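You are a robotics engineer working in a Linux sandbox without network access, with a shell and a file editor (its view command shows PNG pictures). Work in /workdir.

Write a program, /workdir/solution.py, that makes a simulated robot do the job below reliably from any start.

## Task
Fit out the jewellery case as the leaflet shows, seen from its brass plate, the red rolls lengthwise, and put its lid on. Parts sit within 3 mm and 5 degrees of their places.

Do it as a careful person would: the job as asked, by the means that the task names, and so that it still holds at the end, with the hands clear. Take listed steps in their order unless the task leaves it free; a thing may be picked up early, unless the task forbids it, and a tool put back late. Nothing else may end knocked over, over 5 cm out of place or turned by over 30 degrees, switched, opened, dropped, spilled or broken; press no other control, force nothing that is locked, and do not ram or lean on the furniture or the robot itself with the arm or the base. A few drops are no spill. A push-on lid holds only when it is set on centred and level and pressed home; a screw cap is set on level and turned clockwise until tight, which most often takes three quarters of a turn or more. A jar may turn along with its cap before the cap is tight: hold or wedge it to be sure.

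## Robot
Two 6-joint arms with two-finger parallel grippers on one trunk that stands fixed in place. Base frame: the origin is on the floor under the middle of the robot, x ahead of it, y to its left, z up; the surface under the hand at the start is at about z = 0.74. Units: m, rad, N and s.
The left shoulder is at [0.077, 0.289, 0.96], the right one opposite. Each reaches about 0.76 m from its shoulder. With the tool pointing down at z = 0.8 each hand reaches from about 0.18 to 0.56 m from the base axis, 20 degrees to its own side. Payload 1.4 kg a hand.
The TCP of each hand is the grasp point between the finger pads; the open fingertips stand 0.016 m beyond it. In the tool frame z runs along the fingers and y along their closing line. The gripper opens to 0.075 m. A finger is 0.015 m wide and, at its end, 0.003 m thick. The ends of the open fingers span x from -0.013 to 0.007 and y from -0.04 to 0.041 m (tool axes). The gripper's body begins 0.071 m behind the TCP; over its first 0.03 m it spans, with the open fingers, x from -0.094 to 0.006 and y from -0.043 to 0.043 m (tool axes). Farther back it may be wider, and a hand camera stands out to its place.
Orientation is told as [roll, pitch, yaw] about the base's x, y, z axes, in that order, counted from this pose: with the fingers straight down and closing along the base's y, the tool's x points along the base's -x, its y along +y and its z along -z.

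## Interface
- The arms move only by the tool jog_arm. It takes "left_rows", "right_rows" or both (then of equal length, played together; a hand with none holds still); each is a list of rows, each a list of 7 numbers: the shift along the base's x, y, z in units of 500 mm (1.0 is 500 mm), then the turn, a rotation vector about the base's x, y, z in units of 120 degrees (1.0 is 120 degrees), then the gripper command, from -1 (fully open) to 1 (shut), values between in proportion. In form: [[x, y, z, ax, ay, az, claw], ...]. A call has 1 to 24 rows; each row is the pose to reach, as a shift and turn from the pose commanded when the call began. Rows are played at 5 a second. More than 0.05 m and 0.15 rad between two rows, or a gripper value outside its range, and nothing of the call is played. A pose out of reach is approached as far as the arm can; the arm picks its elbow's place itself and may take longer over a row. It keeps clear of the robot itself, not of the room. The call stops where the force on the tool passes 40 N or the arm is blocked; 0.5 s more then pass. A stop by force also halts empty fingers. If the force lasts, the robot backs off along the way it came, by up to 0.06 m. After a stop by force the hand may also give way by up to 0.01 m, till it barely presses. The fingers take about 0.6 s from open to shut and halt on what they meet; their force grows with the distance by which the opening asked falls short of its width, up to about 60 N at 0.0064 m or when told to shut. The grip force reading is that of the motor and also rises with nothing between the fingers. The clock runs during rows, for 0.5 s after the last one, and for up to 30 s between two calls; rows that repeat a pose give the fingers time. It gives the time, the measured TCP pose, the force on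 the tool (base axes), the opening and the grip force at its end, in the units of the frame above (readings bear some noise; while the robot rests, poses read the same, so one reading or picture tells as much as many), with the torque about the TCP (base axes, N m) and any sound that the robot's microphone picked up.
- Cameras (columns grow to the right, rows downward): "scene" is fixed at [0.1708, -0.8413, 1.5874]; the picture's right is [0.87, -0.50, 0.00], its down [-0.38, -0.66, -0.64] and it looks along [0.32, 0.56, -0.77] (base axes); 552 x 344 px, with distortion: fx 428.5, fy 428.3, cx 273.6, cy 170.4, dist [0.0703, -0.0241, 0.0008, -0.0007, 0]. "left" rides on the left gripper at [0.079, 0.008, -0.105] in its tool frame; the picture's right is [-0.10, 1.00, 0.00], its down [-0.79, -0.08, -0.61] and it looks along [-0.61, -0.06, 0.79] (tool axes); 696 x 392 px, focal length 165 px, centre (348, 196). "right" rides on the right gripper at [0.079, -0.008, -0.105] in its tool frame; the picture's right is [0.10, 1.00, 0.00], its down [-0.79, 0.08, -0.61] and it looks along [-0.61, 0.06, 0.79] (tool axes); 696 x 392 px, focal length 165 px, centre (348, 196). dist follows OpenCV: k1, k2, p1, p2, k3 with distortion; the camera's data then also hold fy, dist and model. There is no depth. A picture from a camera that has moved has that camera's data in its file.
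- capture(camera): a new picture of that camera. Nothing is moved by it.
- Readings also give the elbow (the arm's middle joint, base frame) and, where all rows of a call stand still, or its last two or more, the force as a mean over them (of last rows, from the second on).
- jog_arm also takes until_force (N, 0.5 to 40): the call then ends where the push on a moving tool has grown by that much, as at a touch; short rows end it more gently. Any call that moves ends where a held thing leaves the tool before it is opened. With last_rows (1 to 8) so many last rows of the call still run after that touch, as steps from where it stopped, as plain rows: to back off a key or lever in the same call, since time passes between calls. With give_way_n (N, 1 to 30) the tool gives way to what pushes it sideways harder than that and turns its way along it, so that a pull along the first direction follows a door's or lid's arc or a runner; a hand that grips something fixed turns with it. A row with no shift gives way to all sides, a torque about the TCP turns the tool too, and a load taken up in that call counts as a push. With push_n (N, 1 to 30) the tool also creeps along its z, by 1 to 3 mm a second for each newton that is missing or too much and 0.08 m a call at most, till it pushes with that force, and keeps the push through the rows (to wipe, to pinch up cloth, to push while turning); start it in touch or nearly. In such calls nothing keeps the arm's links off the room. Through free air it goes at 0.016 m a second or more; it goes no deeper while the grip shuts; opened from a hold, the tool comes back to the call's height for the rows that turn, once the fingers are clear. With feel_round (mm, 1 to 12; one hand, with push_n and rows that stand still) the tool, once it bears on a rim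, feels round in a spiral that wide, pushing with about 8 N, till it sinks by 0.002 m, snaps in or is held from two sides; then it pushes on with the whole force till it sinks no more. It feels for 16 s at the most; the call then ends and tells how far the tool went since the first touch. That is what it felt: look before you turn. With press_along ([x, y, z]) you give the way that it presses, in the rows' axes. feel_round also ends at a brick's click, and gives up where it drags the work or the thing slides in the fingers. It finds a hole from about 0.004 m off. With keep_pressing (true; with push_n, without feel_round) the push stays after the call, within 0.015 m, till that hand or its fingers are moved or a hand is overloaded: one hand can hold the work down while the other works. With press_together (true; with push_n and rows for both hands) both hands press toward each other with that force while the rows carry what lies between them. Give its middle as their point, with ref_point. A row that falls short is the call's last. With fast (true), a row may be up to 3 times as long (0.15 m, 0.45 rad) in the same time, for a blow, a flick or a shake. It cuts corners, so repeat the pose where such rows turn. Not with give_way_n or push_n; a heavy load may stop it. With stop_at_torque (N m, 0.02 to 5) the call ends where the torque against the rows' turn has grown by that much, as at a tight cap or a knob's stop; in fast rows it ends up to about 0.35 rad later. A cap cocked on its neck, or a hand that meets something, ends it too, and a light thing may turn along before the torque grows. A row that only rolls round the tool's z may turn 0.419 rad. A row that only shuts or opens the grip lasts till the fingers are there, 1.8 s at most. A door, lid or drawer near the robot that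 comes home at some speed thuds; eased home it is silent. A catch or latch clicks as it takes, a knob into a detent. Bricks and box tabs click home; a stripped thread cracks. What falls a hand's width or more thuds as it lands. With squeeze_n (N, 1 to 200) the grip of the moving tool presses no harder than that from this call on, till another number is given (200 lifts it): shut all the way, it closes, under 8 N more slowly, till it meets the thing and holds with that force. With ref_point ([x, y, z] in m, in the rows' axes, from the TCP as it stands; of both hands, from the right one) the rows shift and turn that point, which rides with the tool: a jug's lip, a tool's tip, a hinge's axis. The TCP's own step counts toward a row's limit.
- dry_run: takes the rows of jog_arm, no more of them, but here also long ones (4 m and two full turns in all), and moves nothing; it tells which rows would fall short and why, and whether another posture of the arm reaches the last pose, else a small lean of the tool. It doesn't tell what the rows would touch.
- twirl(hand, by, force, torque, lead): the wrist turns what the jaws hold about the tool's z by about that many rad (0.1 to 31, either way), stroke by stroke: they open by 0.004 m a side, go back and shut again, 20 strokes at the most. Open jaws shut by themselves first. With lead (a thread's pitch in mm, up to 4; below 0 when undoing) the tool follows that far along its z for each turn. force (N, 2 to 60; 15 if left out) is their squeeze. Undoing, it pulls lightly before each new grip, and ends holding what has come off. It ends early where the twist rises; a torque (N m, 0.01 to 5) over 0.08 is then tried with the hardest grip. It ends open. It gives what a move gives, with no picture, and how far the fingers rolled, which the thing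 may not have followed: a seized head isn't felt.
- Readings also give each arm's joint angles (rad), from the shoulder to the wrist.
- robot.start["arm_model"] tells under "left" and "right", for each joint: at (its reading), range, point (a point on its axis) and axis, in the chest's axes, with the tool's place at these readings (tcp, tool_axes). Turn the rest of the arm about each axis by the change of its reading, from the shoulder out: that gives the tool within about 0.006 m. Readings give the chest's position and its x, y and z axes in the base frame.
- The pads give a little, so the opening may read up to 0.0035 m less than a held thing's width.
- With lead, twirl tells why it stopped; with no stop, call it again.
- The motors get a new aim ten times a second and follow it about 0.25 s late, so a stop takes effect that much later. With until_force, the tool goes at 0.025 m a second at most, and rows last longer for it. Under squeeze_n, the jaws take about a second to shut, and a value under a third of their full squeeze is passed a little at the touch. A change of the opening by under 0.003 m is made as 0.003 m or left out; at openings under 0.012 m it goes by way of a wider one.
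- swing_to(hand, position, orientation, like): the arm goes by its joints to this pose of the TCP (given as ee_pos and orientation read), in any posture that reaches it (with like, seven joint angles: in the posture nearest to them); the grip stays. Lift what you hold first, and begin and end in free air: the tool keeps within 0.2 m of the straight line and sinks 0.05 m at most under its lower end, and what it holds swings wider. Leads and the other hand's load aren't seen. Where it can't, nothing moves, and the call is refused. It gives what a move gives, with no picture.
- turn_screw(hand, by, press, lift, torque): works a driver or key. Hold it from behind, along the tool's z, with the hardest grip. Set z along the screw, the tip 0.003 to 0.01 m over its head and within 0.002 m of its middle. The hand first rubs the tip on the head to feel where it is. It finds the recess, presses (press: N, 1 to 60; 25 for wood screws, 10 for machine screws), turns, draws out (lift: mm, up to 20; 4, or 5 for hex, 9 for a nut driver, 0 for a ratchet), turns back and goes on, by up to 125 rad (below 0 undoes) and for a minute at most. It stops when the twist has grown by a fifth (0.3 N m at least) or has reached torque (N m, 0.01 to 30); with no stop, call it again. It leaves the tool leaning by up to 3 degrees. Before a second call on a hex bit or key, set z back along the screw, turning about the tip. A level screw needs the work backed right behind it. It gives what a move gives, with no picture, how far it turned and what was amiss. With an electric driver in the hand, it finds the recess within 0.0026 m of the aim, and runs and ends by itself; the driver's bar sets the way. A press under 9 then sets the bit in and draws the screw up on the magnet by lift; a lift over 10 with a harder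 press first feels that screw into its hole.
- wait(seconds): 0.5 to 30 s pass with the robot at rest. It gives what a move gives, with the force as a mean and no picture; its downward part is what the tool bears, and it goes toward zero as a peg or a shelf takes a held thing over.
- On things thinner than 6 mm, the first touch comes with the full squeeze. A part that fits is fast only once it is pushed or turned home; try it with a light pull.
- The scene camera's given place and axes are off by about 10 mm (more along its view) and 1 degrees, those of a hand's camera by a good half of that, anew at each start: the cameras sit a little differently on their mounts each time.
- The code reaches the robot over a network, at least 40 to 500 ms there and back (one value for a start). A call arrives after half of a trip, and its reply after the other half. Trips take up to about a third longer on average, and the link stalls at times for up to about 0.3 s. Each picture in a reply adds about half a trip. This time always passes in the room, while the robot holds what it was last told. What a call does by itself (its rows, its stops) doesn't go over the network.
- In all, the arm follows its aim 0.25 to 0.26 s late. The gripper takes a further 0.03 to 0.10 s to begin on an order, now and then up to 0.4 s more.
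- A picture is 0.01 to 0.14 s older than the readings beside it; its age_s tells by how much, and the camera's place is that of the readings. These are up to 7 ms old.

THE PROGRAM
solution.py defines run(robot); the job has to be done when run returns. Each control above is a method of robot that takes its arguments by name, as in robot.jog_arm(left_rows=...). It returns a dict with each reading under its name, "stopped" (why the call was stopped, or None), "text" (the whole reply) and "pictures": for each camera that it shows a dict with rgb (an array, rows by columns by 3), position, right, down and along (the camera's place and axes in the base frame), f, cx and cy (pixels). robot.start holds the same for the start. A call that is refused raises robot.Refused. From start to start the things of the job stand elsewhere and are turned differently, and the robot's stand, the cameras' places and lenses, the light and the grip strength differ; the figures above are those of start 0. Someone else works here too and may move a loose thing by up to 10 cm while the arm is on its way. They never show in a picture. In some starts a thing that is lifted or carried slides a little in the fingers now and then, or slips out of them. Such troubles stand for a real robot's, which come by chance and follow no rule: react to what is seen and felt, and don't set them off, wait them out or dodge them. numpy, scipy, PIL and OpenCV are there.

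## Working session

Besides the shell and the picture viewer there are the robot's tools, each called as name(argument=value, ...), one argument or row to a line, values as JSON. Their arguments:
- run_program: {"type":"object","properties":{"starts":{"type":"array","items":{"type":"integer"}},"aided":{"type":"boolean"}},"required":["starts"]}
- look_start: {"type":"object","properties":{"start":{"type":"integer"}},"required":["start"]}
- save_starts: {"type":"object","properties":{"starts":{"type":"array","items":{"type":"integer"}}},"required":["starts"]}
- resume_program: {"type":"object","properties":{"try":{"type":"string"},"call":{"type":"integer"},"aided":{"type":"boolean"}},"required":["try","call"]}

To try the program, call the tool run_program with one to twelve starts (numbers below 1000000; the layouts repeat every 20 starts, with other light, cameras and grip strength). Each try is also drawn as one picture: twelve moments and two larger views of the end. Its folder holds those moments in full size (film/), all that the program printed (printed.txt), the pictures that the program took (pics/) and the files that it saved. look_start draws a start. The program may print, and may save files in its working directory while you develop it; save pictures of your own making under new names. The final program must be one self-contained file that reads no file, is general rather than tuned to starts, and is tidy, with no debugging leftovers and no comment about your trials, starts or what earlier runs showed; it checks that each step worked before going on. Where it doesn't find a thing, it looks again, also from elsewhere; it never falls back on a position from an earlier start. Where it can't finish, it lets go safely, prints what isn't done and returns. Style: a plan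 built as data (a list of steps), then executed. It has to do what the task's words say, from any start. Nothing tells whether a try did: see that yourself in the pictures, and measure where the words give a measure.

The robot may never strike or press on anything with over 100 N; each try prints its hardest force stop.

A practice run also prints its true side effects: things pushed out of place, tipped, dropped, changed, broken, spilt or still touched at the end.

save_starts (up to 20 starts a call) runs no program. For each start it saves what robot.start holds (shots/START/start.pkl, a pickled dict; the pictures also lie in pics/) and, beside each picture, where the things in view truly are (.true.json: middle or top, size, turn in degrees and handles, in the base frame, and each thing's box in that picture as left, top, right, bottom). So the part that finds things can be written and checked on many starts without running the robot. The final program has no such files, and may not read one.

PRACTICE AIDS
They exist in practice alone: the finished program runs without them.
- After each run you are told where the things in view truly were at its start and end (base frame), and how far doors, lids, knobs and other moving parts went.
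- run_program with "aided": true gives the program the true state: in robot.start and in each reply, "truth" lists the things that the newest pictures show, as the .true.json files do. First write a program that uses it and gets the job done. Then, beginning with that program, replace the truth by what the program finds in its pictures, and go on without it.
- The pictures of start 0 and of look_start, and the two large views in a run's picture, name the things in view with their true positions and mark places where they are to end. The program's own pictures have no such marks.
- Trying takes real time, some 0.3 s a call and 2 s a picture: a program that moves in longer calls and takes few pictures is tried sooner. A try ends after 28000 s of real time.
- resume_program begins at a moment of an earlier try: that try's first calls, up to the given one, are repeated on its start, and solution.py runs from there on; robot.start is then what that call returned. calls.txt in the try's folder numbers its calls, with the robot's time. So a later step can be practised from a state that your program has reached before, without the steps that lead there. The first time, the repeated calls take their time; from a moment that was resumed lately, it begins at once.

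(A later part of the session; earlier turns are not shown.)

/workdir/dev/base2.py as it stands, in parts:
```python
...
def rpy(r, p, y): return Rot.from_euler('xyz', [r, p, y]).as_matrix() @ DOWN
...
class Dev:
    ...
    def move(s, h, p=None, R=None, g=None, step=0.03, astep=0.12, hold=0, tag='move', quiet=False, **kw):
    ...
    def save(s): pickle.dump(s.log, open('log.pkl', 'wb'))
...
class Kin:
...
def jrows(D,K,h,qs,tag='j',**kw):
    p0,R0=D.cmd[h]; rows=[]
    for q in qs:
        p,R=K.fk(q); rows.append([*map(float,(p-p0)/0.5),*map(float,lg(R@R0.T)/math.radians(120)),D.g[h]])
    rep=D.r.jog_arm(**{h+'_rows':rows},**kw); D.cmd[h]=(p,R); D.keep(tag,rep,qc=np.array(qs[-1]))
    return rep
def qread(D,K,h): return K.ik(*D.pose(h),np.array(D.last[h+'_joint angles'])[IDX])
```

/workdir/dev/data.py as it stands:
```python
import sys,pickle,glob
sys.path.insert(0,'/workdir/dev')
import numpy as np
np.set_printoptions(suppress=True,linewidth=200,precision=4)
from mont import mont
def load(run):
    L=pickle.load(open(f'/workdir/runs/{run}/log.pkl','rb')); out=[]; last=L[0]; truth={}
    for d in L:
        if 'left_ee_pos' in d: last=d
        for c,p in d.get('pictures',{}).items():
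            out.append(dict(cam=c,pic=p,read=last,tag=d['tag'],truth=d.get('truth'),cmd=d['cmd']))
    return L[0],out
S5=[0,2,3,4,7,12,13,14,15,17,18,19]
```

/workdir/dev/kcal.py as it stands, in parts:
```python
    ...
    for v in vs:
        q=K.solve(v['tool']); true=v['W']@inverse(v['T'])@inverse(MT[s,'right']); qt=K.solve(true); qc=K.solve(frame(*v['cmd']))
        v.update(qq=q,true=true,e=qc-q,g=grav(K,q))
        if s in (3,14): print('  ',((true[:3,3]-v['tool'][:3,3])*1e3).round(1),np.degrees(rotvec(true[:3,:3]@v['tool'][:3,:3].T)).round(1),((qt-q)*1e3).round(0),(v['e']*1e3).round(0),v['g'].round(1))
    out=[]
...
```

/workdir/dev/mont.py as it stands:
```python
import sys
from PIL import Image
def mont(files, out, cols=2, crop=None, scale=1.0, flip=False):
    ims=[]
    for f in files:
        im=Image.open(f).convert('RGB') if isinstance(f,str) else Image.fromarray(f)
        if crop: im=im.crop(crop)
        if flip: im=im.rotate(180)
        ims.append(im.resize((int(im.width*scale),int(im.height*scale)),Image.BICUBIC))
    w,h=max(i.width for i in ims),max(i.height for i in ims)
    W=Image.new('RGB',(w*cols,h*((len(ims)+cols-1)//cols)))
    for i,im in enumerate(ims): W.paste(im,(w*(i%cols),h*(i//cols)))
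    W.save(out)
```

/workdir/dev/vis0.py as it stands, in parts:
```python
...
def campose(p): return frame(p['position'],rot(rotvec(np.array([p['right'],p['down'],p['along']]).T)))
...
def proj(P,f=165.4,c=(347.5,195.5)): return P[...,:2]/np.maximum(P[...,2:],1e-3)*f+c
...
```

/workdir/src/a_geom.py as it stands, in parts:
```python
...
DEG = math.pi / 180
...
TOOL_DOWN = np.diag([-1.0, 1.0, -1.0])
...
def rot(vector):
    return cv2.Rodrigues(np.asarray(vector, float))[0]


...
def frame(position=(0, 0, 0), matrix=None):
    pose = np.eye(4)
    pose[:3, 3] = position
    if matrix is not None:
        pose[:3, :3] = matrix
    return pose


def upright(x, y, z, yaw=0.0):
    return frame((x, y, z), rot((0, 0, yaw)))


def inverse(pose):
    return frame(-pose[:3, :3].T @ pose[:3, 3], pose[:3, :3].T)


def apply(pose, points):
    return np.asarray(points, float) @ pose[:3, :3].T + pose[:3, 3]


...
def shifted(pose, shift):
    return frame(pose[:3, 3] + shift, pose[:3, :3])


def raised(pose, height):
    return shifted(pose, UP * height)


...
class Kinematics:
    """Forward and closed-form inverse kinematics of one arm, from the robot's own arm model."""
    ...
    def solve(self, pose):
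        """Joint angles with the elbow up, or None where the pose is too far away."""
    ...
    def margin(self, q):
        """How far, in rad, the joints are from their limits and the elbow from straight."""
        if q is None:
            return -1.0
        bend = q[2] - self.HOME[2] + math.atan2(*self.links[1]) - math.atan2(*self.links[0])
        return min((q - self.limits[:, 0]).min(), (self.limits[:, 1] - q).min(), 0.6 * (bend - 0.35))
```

```bash
cd /workdir; python3 - <<'EOF'
s=open('dev/kcal.py').read()
s=s.replace("if s in (3,14):","if s in (7,15):").replace("((qt-q)*1e3).round(0),","").replace("qc=K.solve(frame(*v['cmd']))","qc=K.solve(frame(*v['cmd'])); q=q if q is not None else K.solve(shifted(v['tool'],(-.0005,0,0)))")
open('dev/kcal.py','w').write(s)
EOF
python3 dev/kcal.py
```

```text
0 7 [-30.  -3.  -2. -45. -62. -19.   5.   3. -10.  15. -15. -17.] [1.65 0.39] [1.22 0.28] [0.99 0.28]
2 7 [-19.   4. -11.   2. -21.  51.   1.   1.  -5.   1.  -5.   7.] [1.02 0.32] [0.49 0.28] [0.49 0.27]
3 7 [  357.   -34.  1393. -1119.   316.   600.   115.   -90.  -233.  -326.  -160.   548.] [80.33  8.41] [88.72  6.33] [83.3   6.48]
4 7 [-14.  23. -24.  31. -42. -51.  -2.   1.  -3.  -3.  10. -16.] [1.09 0.35] [0.92 0.3 ] [0.84 0.29]
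   [-5.2 -2.6  1.7] [ 1.   1.2 -3.7] [ -7.  17.  13. -10.   2.   8.] [ 0.  12.1  5.7  0.6  0.   0. ]
   [ 0.1 -1.3  2.8] [ 0.   1.1 -3.9] [ -3.  15.  20. -13.  -2.  12.] [ 0.  12.4  5.4  0.3  0.  -0. ]
   [-2.9 -2.3  0.1] [ 1.5  2.1 -3.6] [ -6. -38.  25. -17. -12.  -8.] [ 0.  10.5  5.6  0.8  0.1 -0. ]
   [-5.6 -6.7 -1.5] [ 1.8  1.4 -3.7] [  3.  13. -13.  -2.  13.  -8.] [ 0.  10.3  5.7  0.9 -0.1  0. ]
   [-4.3 -8.8  1.4] [ 0.3  1.1 -4.3] [  1.  24. -21.  15. -10.  -7.] [ 0.  12.3  5.4  0.3 -0.   0. ]
   [-4.3 -2.8  1.2] [ 0.8  1.2 -3.8] [ -6.   4.  20. -12.  -8.  10.] [ 0.  12.8  5.6  0.5 -0.   0. ]
7 6 [-13.  -2.   3.  16.  -7.  54.   1.   1.  -1.  -1.  -1.  10.] [0.62 0.21] [0.47 0.19] [0.23 0.14]
12 7 [  5.   9.   4.  34.  -3.  43.  -2.  -1.   0. -13.  13.  16.] [1.17 0.32] [0.94 0.17] [0.72 0.17]
13 7 [-4.  4. -3. 16.  2. 18. -0. -0. -1. -1.  2.  5.] [0.69 0.16] [0.59 0.13] [0.34 0.08]
14 7 [ 0.  0.  3.  2.  7. 22.  0. -0. -2. -0.  6.  6.] [0.64 0.11] [0.4  0.08] [0.26 0.06]
   [-2.7 -1.1  0.8] [-0.4  1.5  0. ] [ -4.   9.  30. -24.   3.  11.] [ 0.  12.2  5.6  0.6  0.  -0. ]
   [-1.5 -0.2  1.1] [-0.4  1.6  0. ] [-3.  3.  8. -6. -4.  9.] [ 0.  12.5  5.4  0.3  0.  -0. ]
   [-2.6 -1.2 -1.9] [0.1 2.1 0.1] [ -4. -24.   8. -12. -11. -11.] [ 0.  10.6  5.6  0.8  0.1 -0. ]
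   [-2.6 -6.  -1.5] [-0.2  1.9 -0.2] [  3.  16. -21.   2.  10. -13.] [ 0.  10.3  5.7  0.9 -0.1  0. ]
   [-0.4 -5.7  0.7] [-0.6  1.7 -0.4] [  1.  13.  -1.  -2. -12. -11.] [ 0.  12.5  5.4  0.3 -0.   0. ]
   [-1.9 -2.1 -1. ] [-0.3  1.8  0. ] [ -3. -27.  -5.   3. -10.   8.] [ 0.  13.   5.6  0.5 -0.   0. ]
15 6 [-4. 10. -9. 21.  1.  3.  1.  0. -2. -2.  7.  0.] [0.97 0.27] [0.82 0.23] [0.49 0.19]
17 7 [-12.  40. -30.  28. -13.   6.  -1.   1.  -7.  -9.   3.  -3.] [2.53 0.75] [2.54 0.74] [2.43 0.72]
18 7 [ 4. -4. 12. -3.  8. 21.  1.  0. -3. -4.  6.  4.] [0.53 0.23] [0.4  0.22] [0.4  0.22]
19 7 [ -8. -13.  11. -24. -10.  71.   3.   2.  -3.   3.  -6.  10.] [1.13 0.28] [0.78 0.21] [0.58 0.2 ]
```

```bash
cd /workdir; cat >> dev/data.py <<'EOF'
import json
def layout(s):
    T={}
    for c in ['scene','left','right']:
        for t in json.load(open(f'/workdir/shots/{s%20}/pics/000_{c}.true.json'))['things']:
            if 'centre' in t: T[(t['name'],tuple(t['centre']))]=t
    return [T[k] for k in sorted(T)]
EOF
cat > dev/feas.py <<'EOF'
from vis0 import *
d=pickle.load(open('shots/0/start.pkl','rb')); K={h:Kinematics(d['arm_model'][h],np.array([0,0,.96])) for h in ('left','right')}
def ok(h,T): return all(K[h].margin(K[h].solve(raised(T,z)))>0.08 for z in (0,0.05))
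for s in range(20):
    L=layout(s); c=[t for t in L if 'walnut' in t['name']][0]; C=upright(*c['centre'][:2],0.74,c['yaw']*DEG); line=f"{s} {c['centre'][:2]} {c['yaw']}: "
    for t in L:
        if t['name'] not in('long divider','short divider'): continue
        W=upright(*t['centre'][:2],0.745,t['yaw']*DEG); lng='long' in t['name']; line+=' | '+t['name'][0]
        for slot in ([upright(0,0,.006)] if lng else [upright(x,0,.006,math.pi/2) for x in (-.03,.03)]):
            best=[]
            for h in K:
                o=[(abs(l)+abs(u)*200,h[0],l,int(u*1e3)) for l in range(-60,41,10) for u in ((-.06,0,.06) if lng else (-.035,.035)) for f in (0,math.pi)
                   for G in [upright(u,0,0.028,f)@frame(matrix=rot((0,l*DEG,0))@TOOL_DOWN)] if ok(h,W@G) and any(ok(h,C@slot@upright(0,0,0,g)@G) for g in (0,math.pi))]
                best+=o
            line+=' '+('%s%d@%d'%min(best)[1:] if best else '--')
    print(line)
EOF
python3 dev/feas.py
```

```text
0 [0.523, -0.246] 67.0:  | l -- | s r0@-35 r0@-35 | s r-30@35 r-30@35
1 [0.509, -0.125] 106.0:  | l r-60@0 | s r-30@35 l30@-35 | s r-40@35 l30@-35
2 [0.527, -0.156] 84.0:  | l r40@60 | s r-20@35 r-20@35 | s r-40@35 l-40@-35
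3 [0.431, -0.143] -96.0:  | l r-60@60 | s l-20@-35 l-40@-35 | s r-60@35 r-60@35
4 [0.467, -0.193] 29.0:  | l r-60@60 | s l-50@35 r-50@35 | s r-50@35 r-50@35
5 [0.445, -0.123] -1.0:  | l l-20@-60 | s l-20@-35 r-30@35 | s l-20@-35 l-40@-35
6 [0.523, -0.14] 151.0:  | l l-30@-60 | s r-40@35 r-40@35 | s r-60@35 r-60@35
7 [0.515, -0.164] -14.0:  | l l-50@0 | s l-60@-35 r-60@-35 | s l-60@-35 --
8 [0.519, -0.17] 7.0:  | l -- | s l-50@-35 l-60@-35 | s l-50@-35 l-60@-35
9 [0.444, -0.157] -87.0:  | l l-40@0 | s l-30@-35 r-40@35 | s l-30@-35 r-50@35
10 [0.509, -0.303] -98.0:  | l r40@60 | s r-20@35 r-20@35 | s r-40@35 r-40@35
11 [0.484, -0.24] 10.0:  | l r-60@60 | s r-30@35 r-30@35 | s r-40@35 r-40@35
12 [0.496, -0.229] -174.0:  | l -- | s r0@35 r0@35 | s r20@35 r20@35
13 [0.524, -0.09] -74.0:  | l l-40@0 | s l-40@-35 -- | s l-40@-35 --
14 [0.393, -0.219] 88.0:  | l l-30@-60 | s r0@-35 r0@-35 | s -- l-40@-35
15 [0.526, -0.191] 2.0:  | l r-60@0 | s r-40@35 r-40@35 | s r-50@35 r-50@35
16 [0.454, -0.2] 172.0:  | l l-60@0 | s l-60@-35 l-40@-35 | s l-60@-35 l-40@-35
17 [0.522, -0.141] -36.0:  | l l-30@-60 | s r-40@35 r-40@35 | s -- --
18 [0.546, -0.268] 173.0:  | l r-60@0 | s r-30@35 r-30@35 | s r-40@35 r-40@35
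19 [0.503, -0.167] -138.0:  | l r-40@0 | s r-30@35 r-30@35 | s r-30@35 r-30@35
```

```bash
cd /workdir; cat > dev/feas.py <<'EOF'
from vis0 import *
d=pickle.load(open('shots/0/start.pkl','rb')); K={h:Kinematics(d['arm_model'][h],np.array([0,0,.96])) for h in ('left','right')}
def ok(h,T): return all(K[h].margin(K[h].solve(raised(T,z)))>0.03 for z in (0,0.03))
def best(h,W,us,z,yaws=(0,math.pi)):
    for r in sorted(range(-30,31,5),key=abs):
        for l in sorted(range(-35,31,5),key=abs):
            for u in us:
                for f in yaws:
                    if ok(h,W@upright(u,0,z,f)@frame(matrix=rot((r*DEG,0,0))@rot((0,l*DEG,0))@TOOL_DOWN)@frame((0,0,-0.012))): return f"{h[0]}{l}"+(f"/R{abs(r)}" if r else "")
    return h[0]+'--'
def both(*a):
    b=[best(h,*a) for h in ('right','left')]
    return b[0] if 'R' not in b[0] and '--' not in b[0] and abs(int(b[0][1:]))<25 else ','.join(x for x in b if '--' not in x)
for s in range(20):
    L=layout(s); c=[t for t in L if 'walnut' in t['name']][0]; C=upright(*c['centre'][:2],0.74,c['yaw']*DEG); line=f"{s} PICK"
    for t in L:
        W=upright(*t['centre'][:2],0.745,t.get('yaw',0)*DEG)
        if t['name'] in('long divider','short divider'): line+=' '+t['name'][0]+':'+both(W,(0,-.065,.065) if 'long' in t['name'] else (0,-.04,.04),0.016)
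        if 'pad' in t['name'] or 'cushion' in t['name']:
            if t['centre'][0]>0.5: line+=' pad:'+both(W,(0,),0.02,np.arange(4)*math.pi/2)
    line+='  PUT '+both(C,(0,-.06,.06),0.022)+' '+' '.join(both(C@upright(x,0,0,math.pi/2),(-.03,.03),0.022) for x in (-.03,.03))
    line+=' | '+' '.join(both(C@upright(x,.03,0,0),(0,),0.034) for x in (-.06,0,.06))+' | '+' '.join(both(C@upright(x,-.03,0,math.pi/2),(0,),0.034) for x in (-.06,.06))
    print(line)
EOF
python3 dev/feas.py
```

```text
0 PICK l:r30/R5,l-15 s:r0 s:r0  PUT r0 r0 r0 | r0 r0 r0 | r0 r-15
1 PICK l:r-35/R5,l0/R10 s:r-30,l0 s:r-35,l0  PUT r0 r0 r0 | r0 r0 r0 | r-10 r-15
2 PICK l:r25,l0 pad:l-35 s:r-15 s:r15  PUT r0 r0 r0 | r0 r0 r0 | r-10 r-20
3 PICK pad:r0 l:r-35/R20,l0/R15 s:r-35/R5,l0 s:r-35/R15,l0/R5  PUT r0 r0 r0 | r0 r0 r0 | r0 r0
4 PICK l:r-35/R15,l0/R20 s:r-35,l0 s:r-35/R10,l0/R10  PUT r0 r0 r0 | r0 r0 r-5 | r0 r0
5 PICK l:r-35/R5,l0 s:r-25,l0 s:r-35,l0  PUT r0 r0 r0 | r0 r0 r-5 | r0 r0
6 PICK l:r30/R10,l0 s:r-30,l0 s:r-30/R10,l0  PUT r0 r-5 r0 | r-10 r0 r0 | r-25 r0
7 PICK l:r-35/R20,l-5 pad:l-35/R20 s:r30,l0 s:r-20/R15,l0  PUT r0 r0 r0 | r0 r-5 r-20 | r0 r0
8 PICK l:r0/R30,l-10 s:r0/R15,l-5 s:r-5/R20,l-10  PUT r0 r0 r0 | r0 r-5 r-20 | r0 r0/R5
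9 PICK l:r-30/R15,l0 s:r-30,l0 s:r-35/R5,l0  PUT r0 r0 r0 | r0 r0 r0 | r0 r0
10 PICK l:r30,l25/R5 pad:r0 s:r-15 s:r15  PUT r0 r0 r0 | r0 r0 r0 | r0 r0
11 PICK l:r30,l0/R15 s:r-25,l0 s:r-35,l5/R5  PUT r0 r0 r0 | r0 r0 r-5 | r0 r0
12 PICK l:r-20/R10,l-25 s:r0 s:r10  PUT r0 r0 r0 | r-10 r0 r0 | r0 r0
13 PICK l:l-5 s:l0 s:l0  PUT r0 r-5 r-5 | r-25/R5,l-30 r-15/R5,l-35/R10 r0/R5,l-35/R30 | r-5 r-5
14 PICK pad:r0 l:r0/R15,l-10 s:r0 s:r-35/R5,l-10  PUT r0 r0 r0 | r0 r0 r0 | r0 r0
15 PICK l:r-35/R5,l0/R20 s:r-30,l0/R5 s:r-35/R5,l0/R10  PUT r0 r0 r0 | r0 r-5 r-20 | r0 r-5/R5
16 PICK pad:r-35 l:l0 s:r-25/R15,l0 s:r-20/R25,l-5  PUT r0 r0 r0 | r0 r0 r0 | r0 r0
17 PICK pad:l-35/R5 l:r-20/R20,l0 s:r15 s:r-30/R10,l0  PUT r0 r0 r0 | r0 r-10 r-25 | r0 r-10
18 PICK pad:r-35 l:r-35/R5,l5/R15 s:r-25,l0 s:r-35,l20/R5  PUT r0 r0 r0 | r-20 r-5 r0 | r-30/R5 r0
19 PICK l:r-20 s:r-20 s:r-25,l0  PUT r0 r0 r0 | r-15 r0 r0 | r0 r0
```

```bash
cd /workdir; python3 -c "
import sys; sys.path.insert(0,'dev')
from vis0 import *
M,_,MT=pickle.load(open('dev/mounts.pkl','rb'))
out=[]
for s in S5:
  st,P=load(f'005_start{s}')
  for p in P:
    h=p['cam']
    if h=='scene': continue
    C=campose(p['pic'])@inverse(M[h])@MT[s,h]
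    for t in p['truth']:
      if ' pad' in t['name'] or 'cush' in t['name']:
        c=apply(inverse(C),t['centre']); u=proj(c); el=math.asin((C[2,3]-0.757)/np.linalg.norm(c))
        r=int(0.05*165/c[2]*np.linalg.norm(c)/c[2])
        if c[2]>0.05 and r<u[0]<696-r and r<u[1]<(170-r*.6 if abs(u[0]-348)<150 else 300): out.append((t['name'][0],c[2]*(0.5+el),p['pic']['rgb'][int(u[1])-r:int(u[1])+r,int(u[0])-r:int(u[0])+r]))
ims=[]
for k in 'rgb': ims+=[cv2.resize((255*(o[2]/255)**0.6).astype(np.uint8),(400,400),interpolation=cv2.INTER_CUBIC) for o in sorted([o for o in out if o[0]==k],key=lambda o:o[1])[:4]]
mont(ims,'v/a.png',4,flip=True)
"
```

```text
(no output)
```

View /workdir/v/a.png

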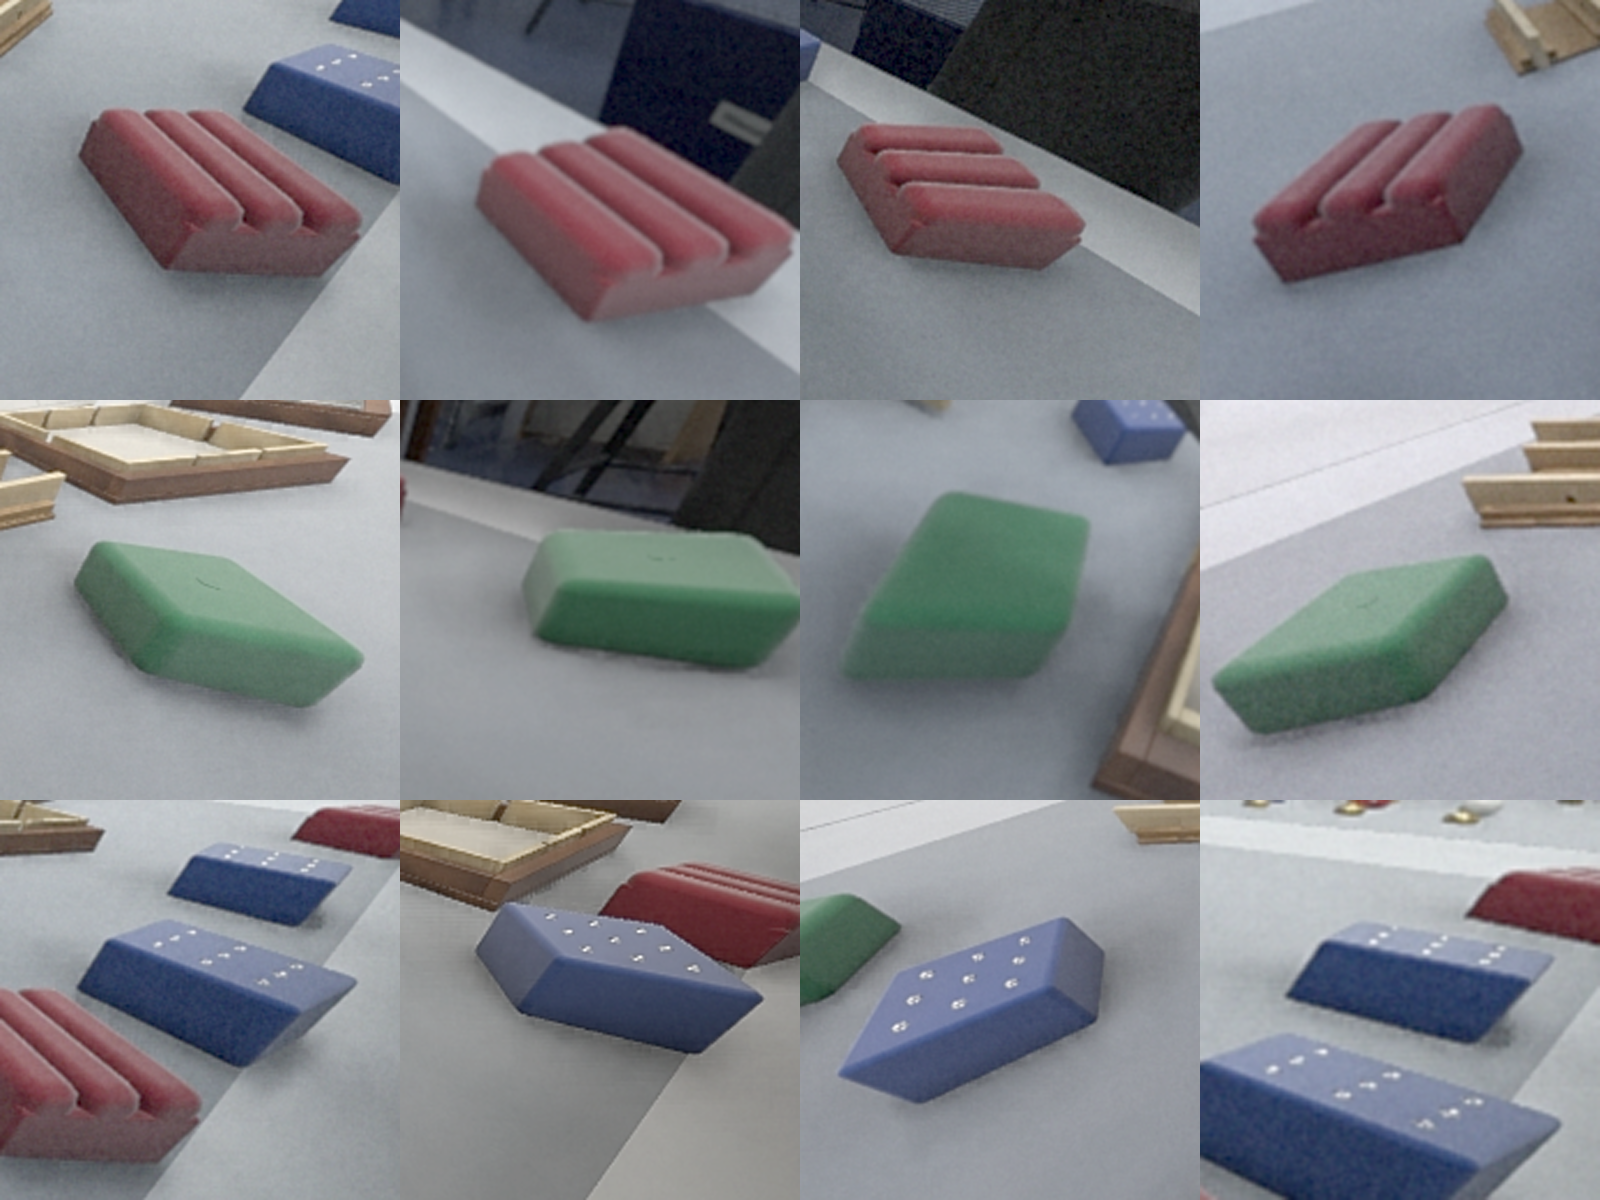

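```bash
cd /workdir; cat dev/base2.py > solution.py; cat >> solution.py <<'EOF'

def run(robot):
    D = Dev(robot); h='right'; K=Kin(robot.start['arm_model'][h]); out=[]
    D.move(h,(0.45,-0.2,0.83),rpy(0,0,0),hold=3)
    q0=qread(D,K,h); rng=np.random.default_rng(0)
    amp=np.array([0.02,0.06,0.045,0.03,0.03,0.03])
    for i in range(420):
        q=qread(D,K,h); j=[0,1,2,3,4,5,3][i%7]; n=(1,3)[(i//7)%2]
        a=rng.uniform(0.2,1)*amp[j]*(-np.sign(q[j]-q0[j]) if abs(q[j]-q0[j])>0.02 else rng.choice([-1,1]))
        e=np.eye(6)[j]; b=np.array([0,-0.005,0,0,0,0])
        jrows(D,K,h,[q+b+e*a]*n+[q+b+e*a*0.3]*2)
        out.append([j,n,a,*(qread(D,K,h)-q)])
    np.save('pulse.npy',np.array(out))
    q=qread(D,K,h); jrows(D,K,h,[q]*2)
    print(robot.dry_run(right_rows=[[0.01,0,0,0,0,0,-1]]))
    r=robot.swing_to(hand='right',position=[0.4,-0.3,0.9],orientation=[0,0,0]); print(r['text'][300:])
EOF
```

```text
(no output)
```

run_program(
  starts=[5,8],
  aided=true,
)

```text
start 5: the program ran to its end; ended at 604 s after 424 calls; force stops 0; side effects: none; picture: runs/006_start5/film.png
truly, at the start (base frame, m): walnut jewellery case middle [0.445, -0.123, 0.755], turned -1.0 degrees; long divider middle [0.527, 0.148, 0.757], turned -90.0 degrees; short divider middle [0.447, 0.148, 0.757], turned -90.0 degrees; short divider middle [0.487, 0.148, 0.757], turned -90.0 degrees; red ring pad middle [0.265, -0.021, 0.757], turned -156.0 degrees; red ring pad middle [0.261, -0.195, 0.757], turned -153.0 degrees; green brooch cushion middle [0.328, 0.215, 0.757], turned 178.0 degrees; blue stud pad middle [0.304, -0.312, 0.757], turned -124.0 degrees; blue stud pad middle [0.358, 0.076, 0.757], turned 6.0 degrees; glazed case lid middle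 [0.567, -0.36, 0.764], turned 107.0 degrees; divider rack middle [0.487, 0.148, 0.746], turned -90.0 degrees
truly, at the end (base frame, m): walnut jewellery case middle [0.445, -0.123, 0.755], turned -1.0 degrees; long divider middle [0.527, 0.148, 0.757], turned -90.0 degrees; short divider middle [0.447, 0.148, 0.757], turned -90.0 degrees; short divider middle [0.487, 0.148, 0.757], turned -90.0 degrees; red ring pad middle [0.265, -0.021, 0.757], turned -156.0 degrees; red ring pad middle [0.261, -0.195, 0.757], turned -153.0 degrees; green brooch cushion middle [0.328, 0.215, 0.757], turned 178.0 degrees; blue stud pad middle [0.304, -0.312, 0.757], turned -124.0 degrees; blue stud pad middle [0.358, 0.076, 0.757], turned 6.0 degrees; glazed case lid middle [0.567, -0.36, 0.764], turned 107.0 degrees; divider rack middle [0.487, 0.148, 0.746], turned -90.0 degrees
move right t 3.2 cmd [ 0.45 -0.2   0.83] err mm [-5.1 -2.1  4.5] deg [-0.51  0.17 -0.51] F [-4.3, -0.7, -0.5] w 0.0749 0.2
{'stopped': None, 'text': 'every row is in reach', 'every row is in reach': '', 'truth': [{'name': 'walnut jewellery case', 'centre': [0.445, -0.123, 0.755], 'size': [0.198, 0.14, 0.031], 'yaw': -1.0, 'tilt': 0, 'foot_top_z': [0.74, 0.771]}, {'name': 'long divider', 'centre': [0.527, 0.148, 0.757], 'size': [0.179, 0.005, 0.024], 'yaw': -90.0, 'tilt': 0, 'foot_top_z': [0.745, 0.769]}, {'name': 'short divider', 'centre': [0.447, 0.148, 0.757], 'size': [0.12, 0.005, 0.024], 'yaw': -90.0, 'tilt': 0, 'foot_top_z': [0.745, 0.769]}, {'name': 'short divider', 'centre': [0.487, 0.148, 0.757], 'size': [0.12, 0.005, 0.024], 'yaw': -90.0, 'tilt': 0, 'foot_top_z': [0.745, 0.769]}, {'name': 'red ring pad', 'centre': [0.265, -0.021, 0.757], 'size': [0.053, 0.053, 0.034], 'yaw': -156.0, 'tilt': 0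, 'foot_top_z': [0.74, 0.774]}, {'name': 'red ring pad', 'centre': [0.261, -0.195, 0.757], 'size': [0.053, 0.053, 0.034], 'yaw': -153.0, 'tilt': 0, 'foot_top_z': [0.74, 0.774]}, {'name': 'green brooch cushion', 'centre': [0.328, 0.215, 0.757], 'size': [0.053, 0.053, 0.034], 'yaw': 178.0, 'tilt': 0, 'foot_top_z': [0.74, 0.774]}, {'name': 'blue stud pad', 'centre': [0.304, -0.312, 0.757], 'size': [0.053, 0.053, 0.034], 'yaw': -124.0, 'tilt': 0, 'foot_top_z': [0.74, 0.774]}, {'name': 'blue stud pad', 'centre': [0.358, 0.076, 0.757], 'size': [0.053, 0.053, 0.034], 'yaw': 6.0, 'tilt': 0, 'foot_top_z': [0.74, 0.774]}, {'name': 'glazed case lid', 'centre': [0.567, -0.36, 0.764], 'size': [0.198, 0.139, 0.048], 'yaw': 107.0, 'tilt': 0, 'foot_top_z': [0.74, 0.788]}, {'name': 'divider rack', 'centre': [0.487, 0.148, 0.746], 'size': [0.1, 0.104, 0.012], 'yaw': -90.0, 'tilt': 0, 'foot_top_z': [0.74, 0.752]}, {'name': 'leaflet', 'centre': [0.717, 0.03, 0.873], 'size': [0.42, 0.193, 0.265], 'yaw': -95.0, 'tilt': 0, 'foot_top_z': [0.74, 1.005]}], 'pictures': {}}
]
right_ee_pos: [0.4095, -0.3044, 0.9036]
right_orientation: [-0.014, -0.036, -0.044]
right_wrist_force: [2.3, -0.9, 1.8]
right_moment: [-0.03, -0.08, -0.03]
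right_grip_width: 0.0749
right_finger_force: 0.0
right_joint angles: [-0.009, 0.461, 0.0, 1.553, 1.089, 1.587, 0.035]
right_elbow: [0.1979, -0.3008, 1.196]
chest position: [0.0002, -0.0, 0.96]
chest axes: [[1.0, -0.0001, 0.0], [0.0001, 1.0, 0.0], [0.0, 0.0, 1.0]]

start 8: the program ran to its end; ended at 730 s after 424 calls; force stops 0; side effects: none; picture: runs/006_start8/film.png
truly, at the start (base frame, m): walnut jewellery case middle [0.519, -0.17, 0.755], turned 7.0 degrees; long divider middle [0.578, 0.091, 0.757], turned -58.0 degrees; short divider middle [0.511, 0.049, 0.757], turned -58.0 degrees; short divider middle [0.544, 0.07, 0.757], turned -58.0 degrees; red ring pad middle [0.404, 0.224, 0.757], turned -105.0 degrees; red ring pad middle [0.322, -0.155, 0.757], turned 176.0 degrees; green brooch cushion middle [0.341, 0.076, 0.757], turned 66.0 degrees; blue stud pad middle [0.33, -0.239, 0.757], turned -161.0 degrees; blue stud pad middle [0.317, -0.024, 0.757], turned -39.0 degrees; glazed case lid middle [0.506, -0.392, 0.764], turned 90.0 degrees; divider rack middle [0.544, 0.07, 0.746], turned -58.0 degrees
truly, at the end (base frame, m): walnut jewellery case middle [0.519, -0.17, 0.755], turned 7.0 degrees; long divider middle [0.578, 0.091, 0.757], turned -58.0 degrees; short divider middle [0.511, 0.049, 0.757], turned -58.0 degrees; short divider middle [0.544, 0.07, 0.757], turned -58.0 degrees; red ring pad middle [0.404, 0.224, 0.757], turned -105.0 degrees; red ring pad middle [0.322, -0.155, 0.757], turned 176.0 degrees; green brooch cushion middle [0.341, 0.076, 0.757], turned 66.0 degrees; blue stud pad middle [0.33, -0.239, 0.757], turned -161.0 degrees; blue stud pad middle [0.317, -0.024, 0.757], turned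 -39.0 degrees; glazed case lid middle [0.506, -0.392, 0.764], turned 90.0 degrees; divider rack middle [0.544, 0.07, 0.746], turned -58.0 degrees; leaflet middle [0.78, -0.084, 0.873], turned -91.0 degrees
move right t 3.0 cmd [ 0.45 -0.2   0.83] err mm [-6.6 -1.   4. ] deg [ 0.17  0.46 -0.06] F [-4.6, -0.5, -0.5] w 0.0749 0.0
{'stopped': None, 'text': 'every row is in reach', 'every row is in reach': '', 'truth': [{'name': 'walnut jewellery case', 'centre': [0.519, -0.17, 0.755], 'size': [0.198, 0.14, 0.031], 'yaw': 7.0, 'tilt': 0, 'foot_top_z': [0.74, 0.771]}, {'name': 'long divider', 'centre': [0.578, 0.091, 0.757], 'size': [0.179, 0.005, 0.024], 'yaw': -58.0, 'tilt': 0, 'foot_top_z': [0.745, 0.769]}, {'name': 'short divider', 'centre': [0.511, 0.049, 0.757], 'size': [0.12, 0.005, 0.024], 'yaw': -58.0, 'tilt': 0, 'foot_top_z': [0.745, 0.769]}, {'name': 'short divider', 'centre': [0.544, 0.07, 0.757], 'size': [0.12, 0.005, 0.024], 'yaw': -58.0, 'tilt': 0, 'foot_top_z': [0.745, 0.769]}, {'name': 'red ring pad', 'centre': [0.404, 0.224, 0.757], 'size': [0.053, 0.053, 0.034], 'yaw': -105.0, 'tilt': 0, 'foot_top_z': [0.74, 0.774]}, {'name': 'red ring pad', 'centre': [0.322, -0.155, 0.757], 'size': [0.053, 0.053, 0.034], 'yaw': 176.0, 'tilt': 0, 'foot_top_z': [0.74, 0.774]}, {'name': 'green brooch cushion', 'centre': [0.341, 0.076, 0.757], 'size': [0.053, 0.053, 0.034], 'yaw': 66.0, 'tilt': 0, 'foot_top_z': [0.74, 0.774]}, {'name': 'blue stud pad', 'centre': [0.33, -0.239, 0.757], 'size': [0.053, 0.053, 0.034], 'yaw': -161.0, 'tilt': 0, 'foot_top_z': [0.74, 0.774]}, {'name': 'blue stud pad', 'centre': [0.317, -0.024, 0.757], 'size': [0.053, 0.053, 0.034], 'yaw': -39.0, 'tilt': 0, 'foot_top_z': [0.74, 0.774]}, {'name': 'glazed case lid', 'centre': [0.506, -0.392, 0.764], 'size':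 [0.198, 0.139, 0.048], 'yaw': 90.0, 'tilt': 0, 'foot_top_z': [0.74, 0.788]}, {'name': 'divider rack', 'centre': [0.544, 0.07, 0.746], 'size': [0.1, 0.104, 0.012], 'yaw': -58.0, 'tilt': 0, 'foot_top_z': [0.74, 0.752]}, {'name': 'leaflet', 'centre': [0.78, -0.084, 0.873], 'size': [0.42, 0.193, 0.265], 'yaw': -91.0, 'tilt': 0, 'foot_top_z': [0.74, 1.005]}], 'pictures': {}}
.2178]
right_ee_pos: [0.41, -0.3045, 0.903]
right_orientation: [-0.005, -0.035, -0.04]
right_wrist_force: [3.5, -1.7, 0.9]
right_moment: [0.01, -0.05, -0.06]
right_grip_width: 0.0749
right_finger_force: 0.1
right_joint angles: [-0.012, 0.466, 0.0, 1.548, 1.093, 1.578, 0.028]
right_elbow: [0.1991, -0.3019, 1.1961]
chest position: [-0.0003, -0.0002, 0.96]
chest axes: [[1.0, -0.0001, 0.0001], [0.0001, 1.0, 0.0], [-0.0001, 0.0, 1.0]]
```

```bash
cd /workdir; cat > dev/plot.py <<'EOF'
import numpy as np,cv2
def scatter(sets,xr,yr,title,size=(520,400),gx=10,gy=5):
    im=np.full((size[1],size[0],3),255,np.uint8); f=lambda x,y:(int((x-xr[0])/(xr[1]-xr[0])*size[0]),int((yr[1]-y)/(yr[1]-yr[0])*size[1]))
    for x in np.arange(-100*gx,100*gx,gx): cv2.line(im,f(x,yr[0]),f(x,yr[1]),(210,)*3 if x else (0,)*3)
    for y in np.arange(-100*gy,100*gy,gy): cv2.line(im,f(xr[0],y),f(xr[1],y),(210,)*3 if y else (0,)*3)
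    for (X,Y),c in zip(sets,((255,0,0),(0,0,255),(255,150,0),(0,180,180),(0,160,0),(160,0,160))):
        for x,y in zip(X,Y): cv2.circle(im,f(x,y),3,c,-1)
    cv2.putText(im,title,(5,18),0,0.6,(0,0,0)); return im
EOF
python3 -c "
import sys; sys.path.insert(0,'dev')
from data import *; from plot import *
A=[np.load(f) for f in sorted(glob.glob('runs/006*/pulse.npy'))]
ims=[]
for j,m in enumerate((20,60,45,30,30,30)):
  ims.append(scatter([(a[k,2]*1e3,a[k,3+j]*1e3) for a in A for n in (1,3) for k in [(a[:,0]==j)&(a[:,1]==n)]],(-m,m),(-m*.7,m*.7),f'J{j+1} red/orange 1 row, blue/cyan 3 rows'))
  print(j,[(a[a[:,0]==j,3:].std(0)*1e3).round(1) for a in A])
mont(ims,'v/a.png',3)
"
```

```text
0 [array([3.9, 0.9, 1.6, 1.3, 0.6, 0.8]), array([3.5, 0.9, 1.5, 1.7, 0.7, 1. ])]
1 [array([ 1.4, 15.2,  2.7,  2. ,  0.9,  0.9]), array([ 1.4, 13.3,  2.2,  2.3,  1. ,  1. ])]
2 [array([ 0.9,  1. , 13.9,  1.4,  0.8,  0.8]), array([ 1. ,  0.9, 12.1,  1.8,  1. ,  0.9])]
3 [array([0.8, 1. , 1.6, 7.4, 0.9, 0.8]), array([0.8, 0.9, 1.7, 7.7, 1. , 0.9])]
4 [array([0.8, 1. , 1.5, 1.6, 5.1, 0.8]), array([1. , 0.8, 1.3, 1.5, 7.4, 0.7])]
5 [array([0.9, 0.7, 1.2, 1.3, 1.3, 6.6]), array([0.8, 0.9, 2.2, 1.7, 0.9, 8.1])]
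```

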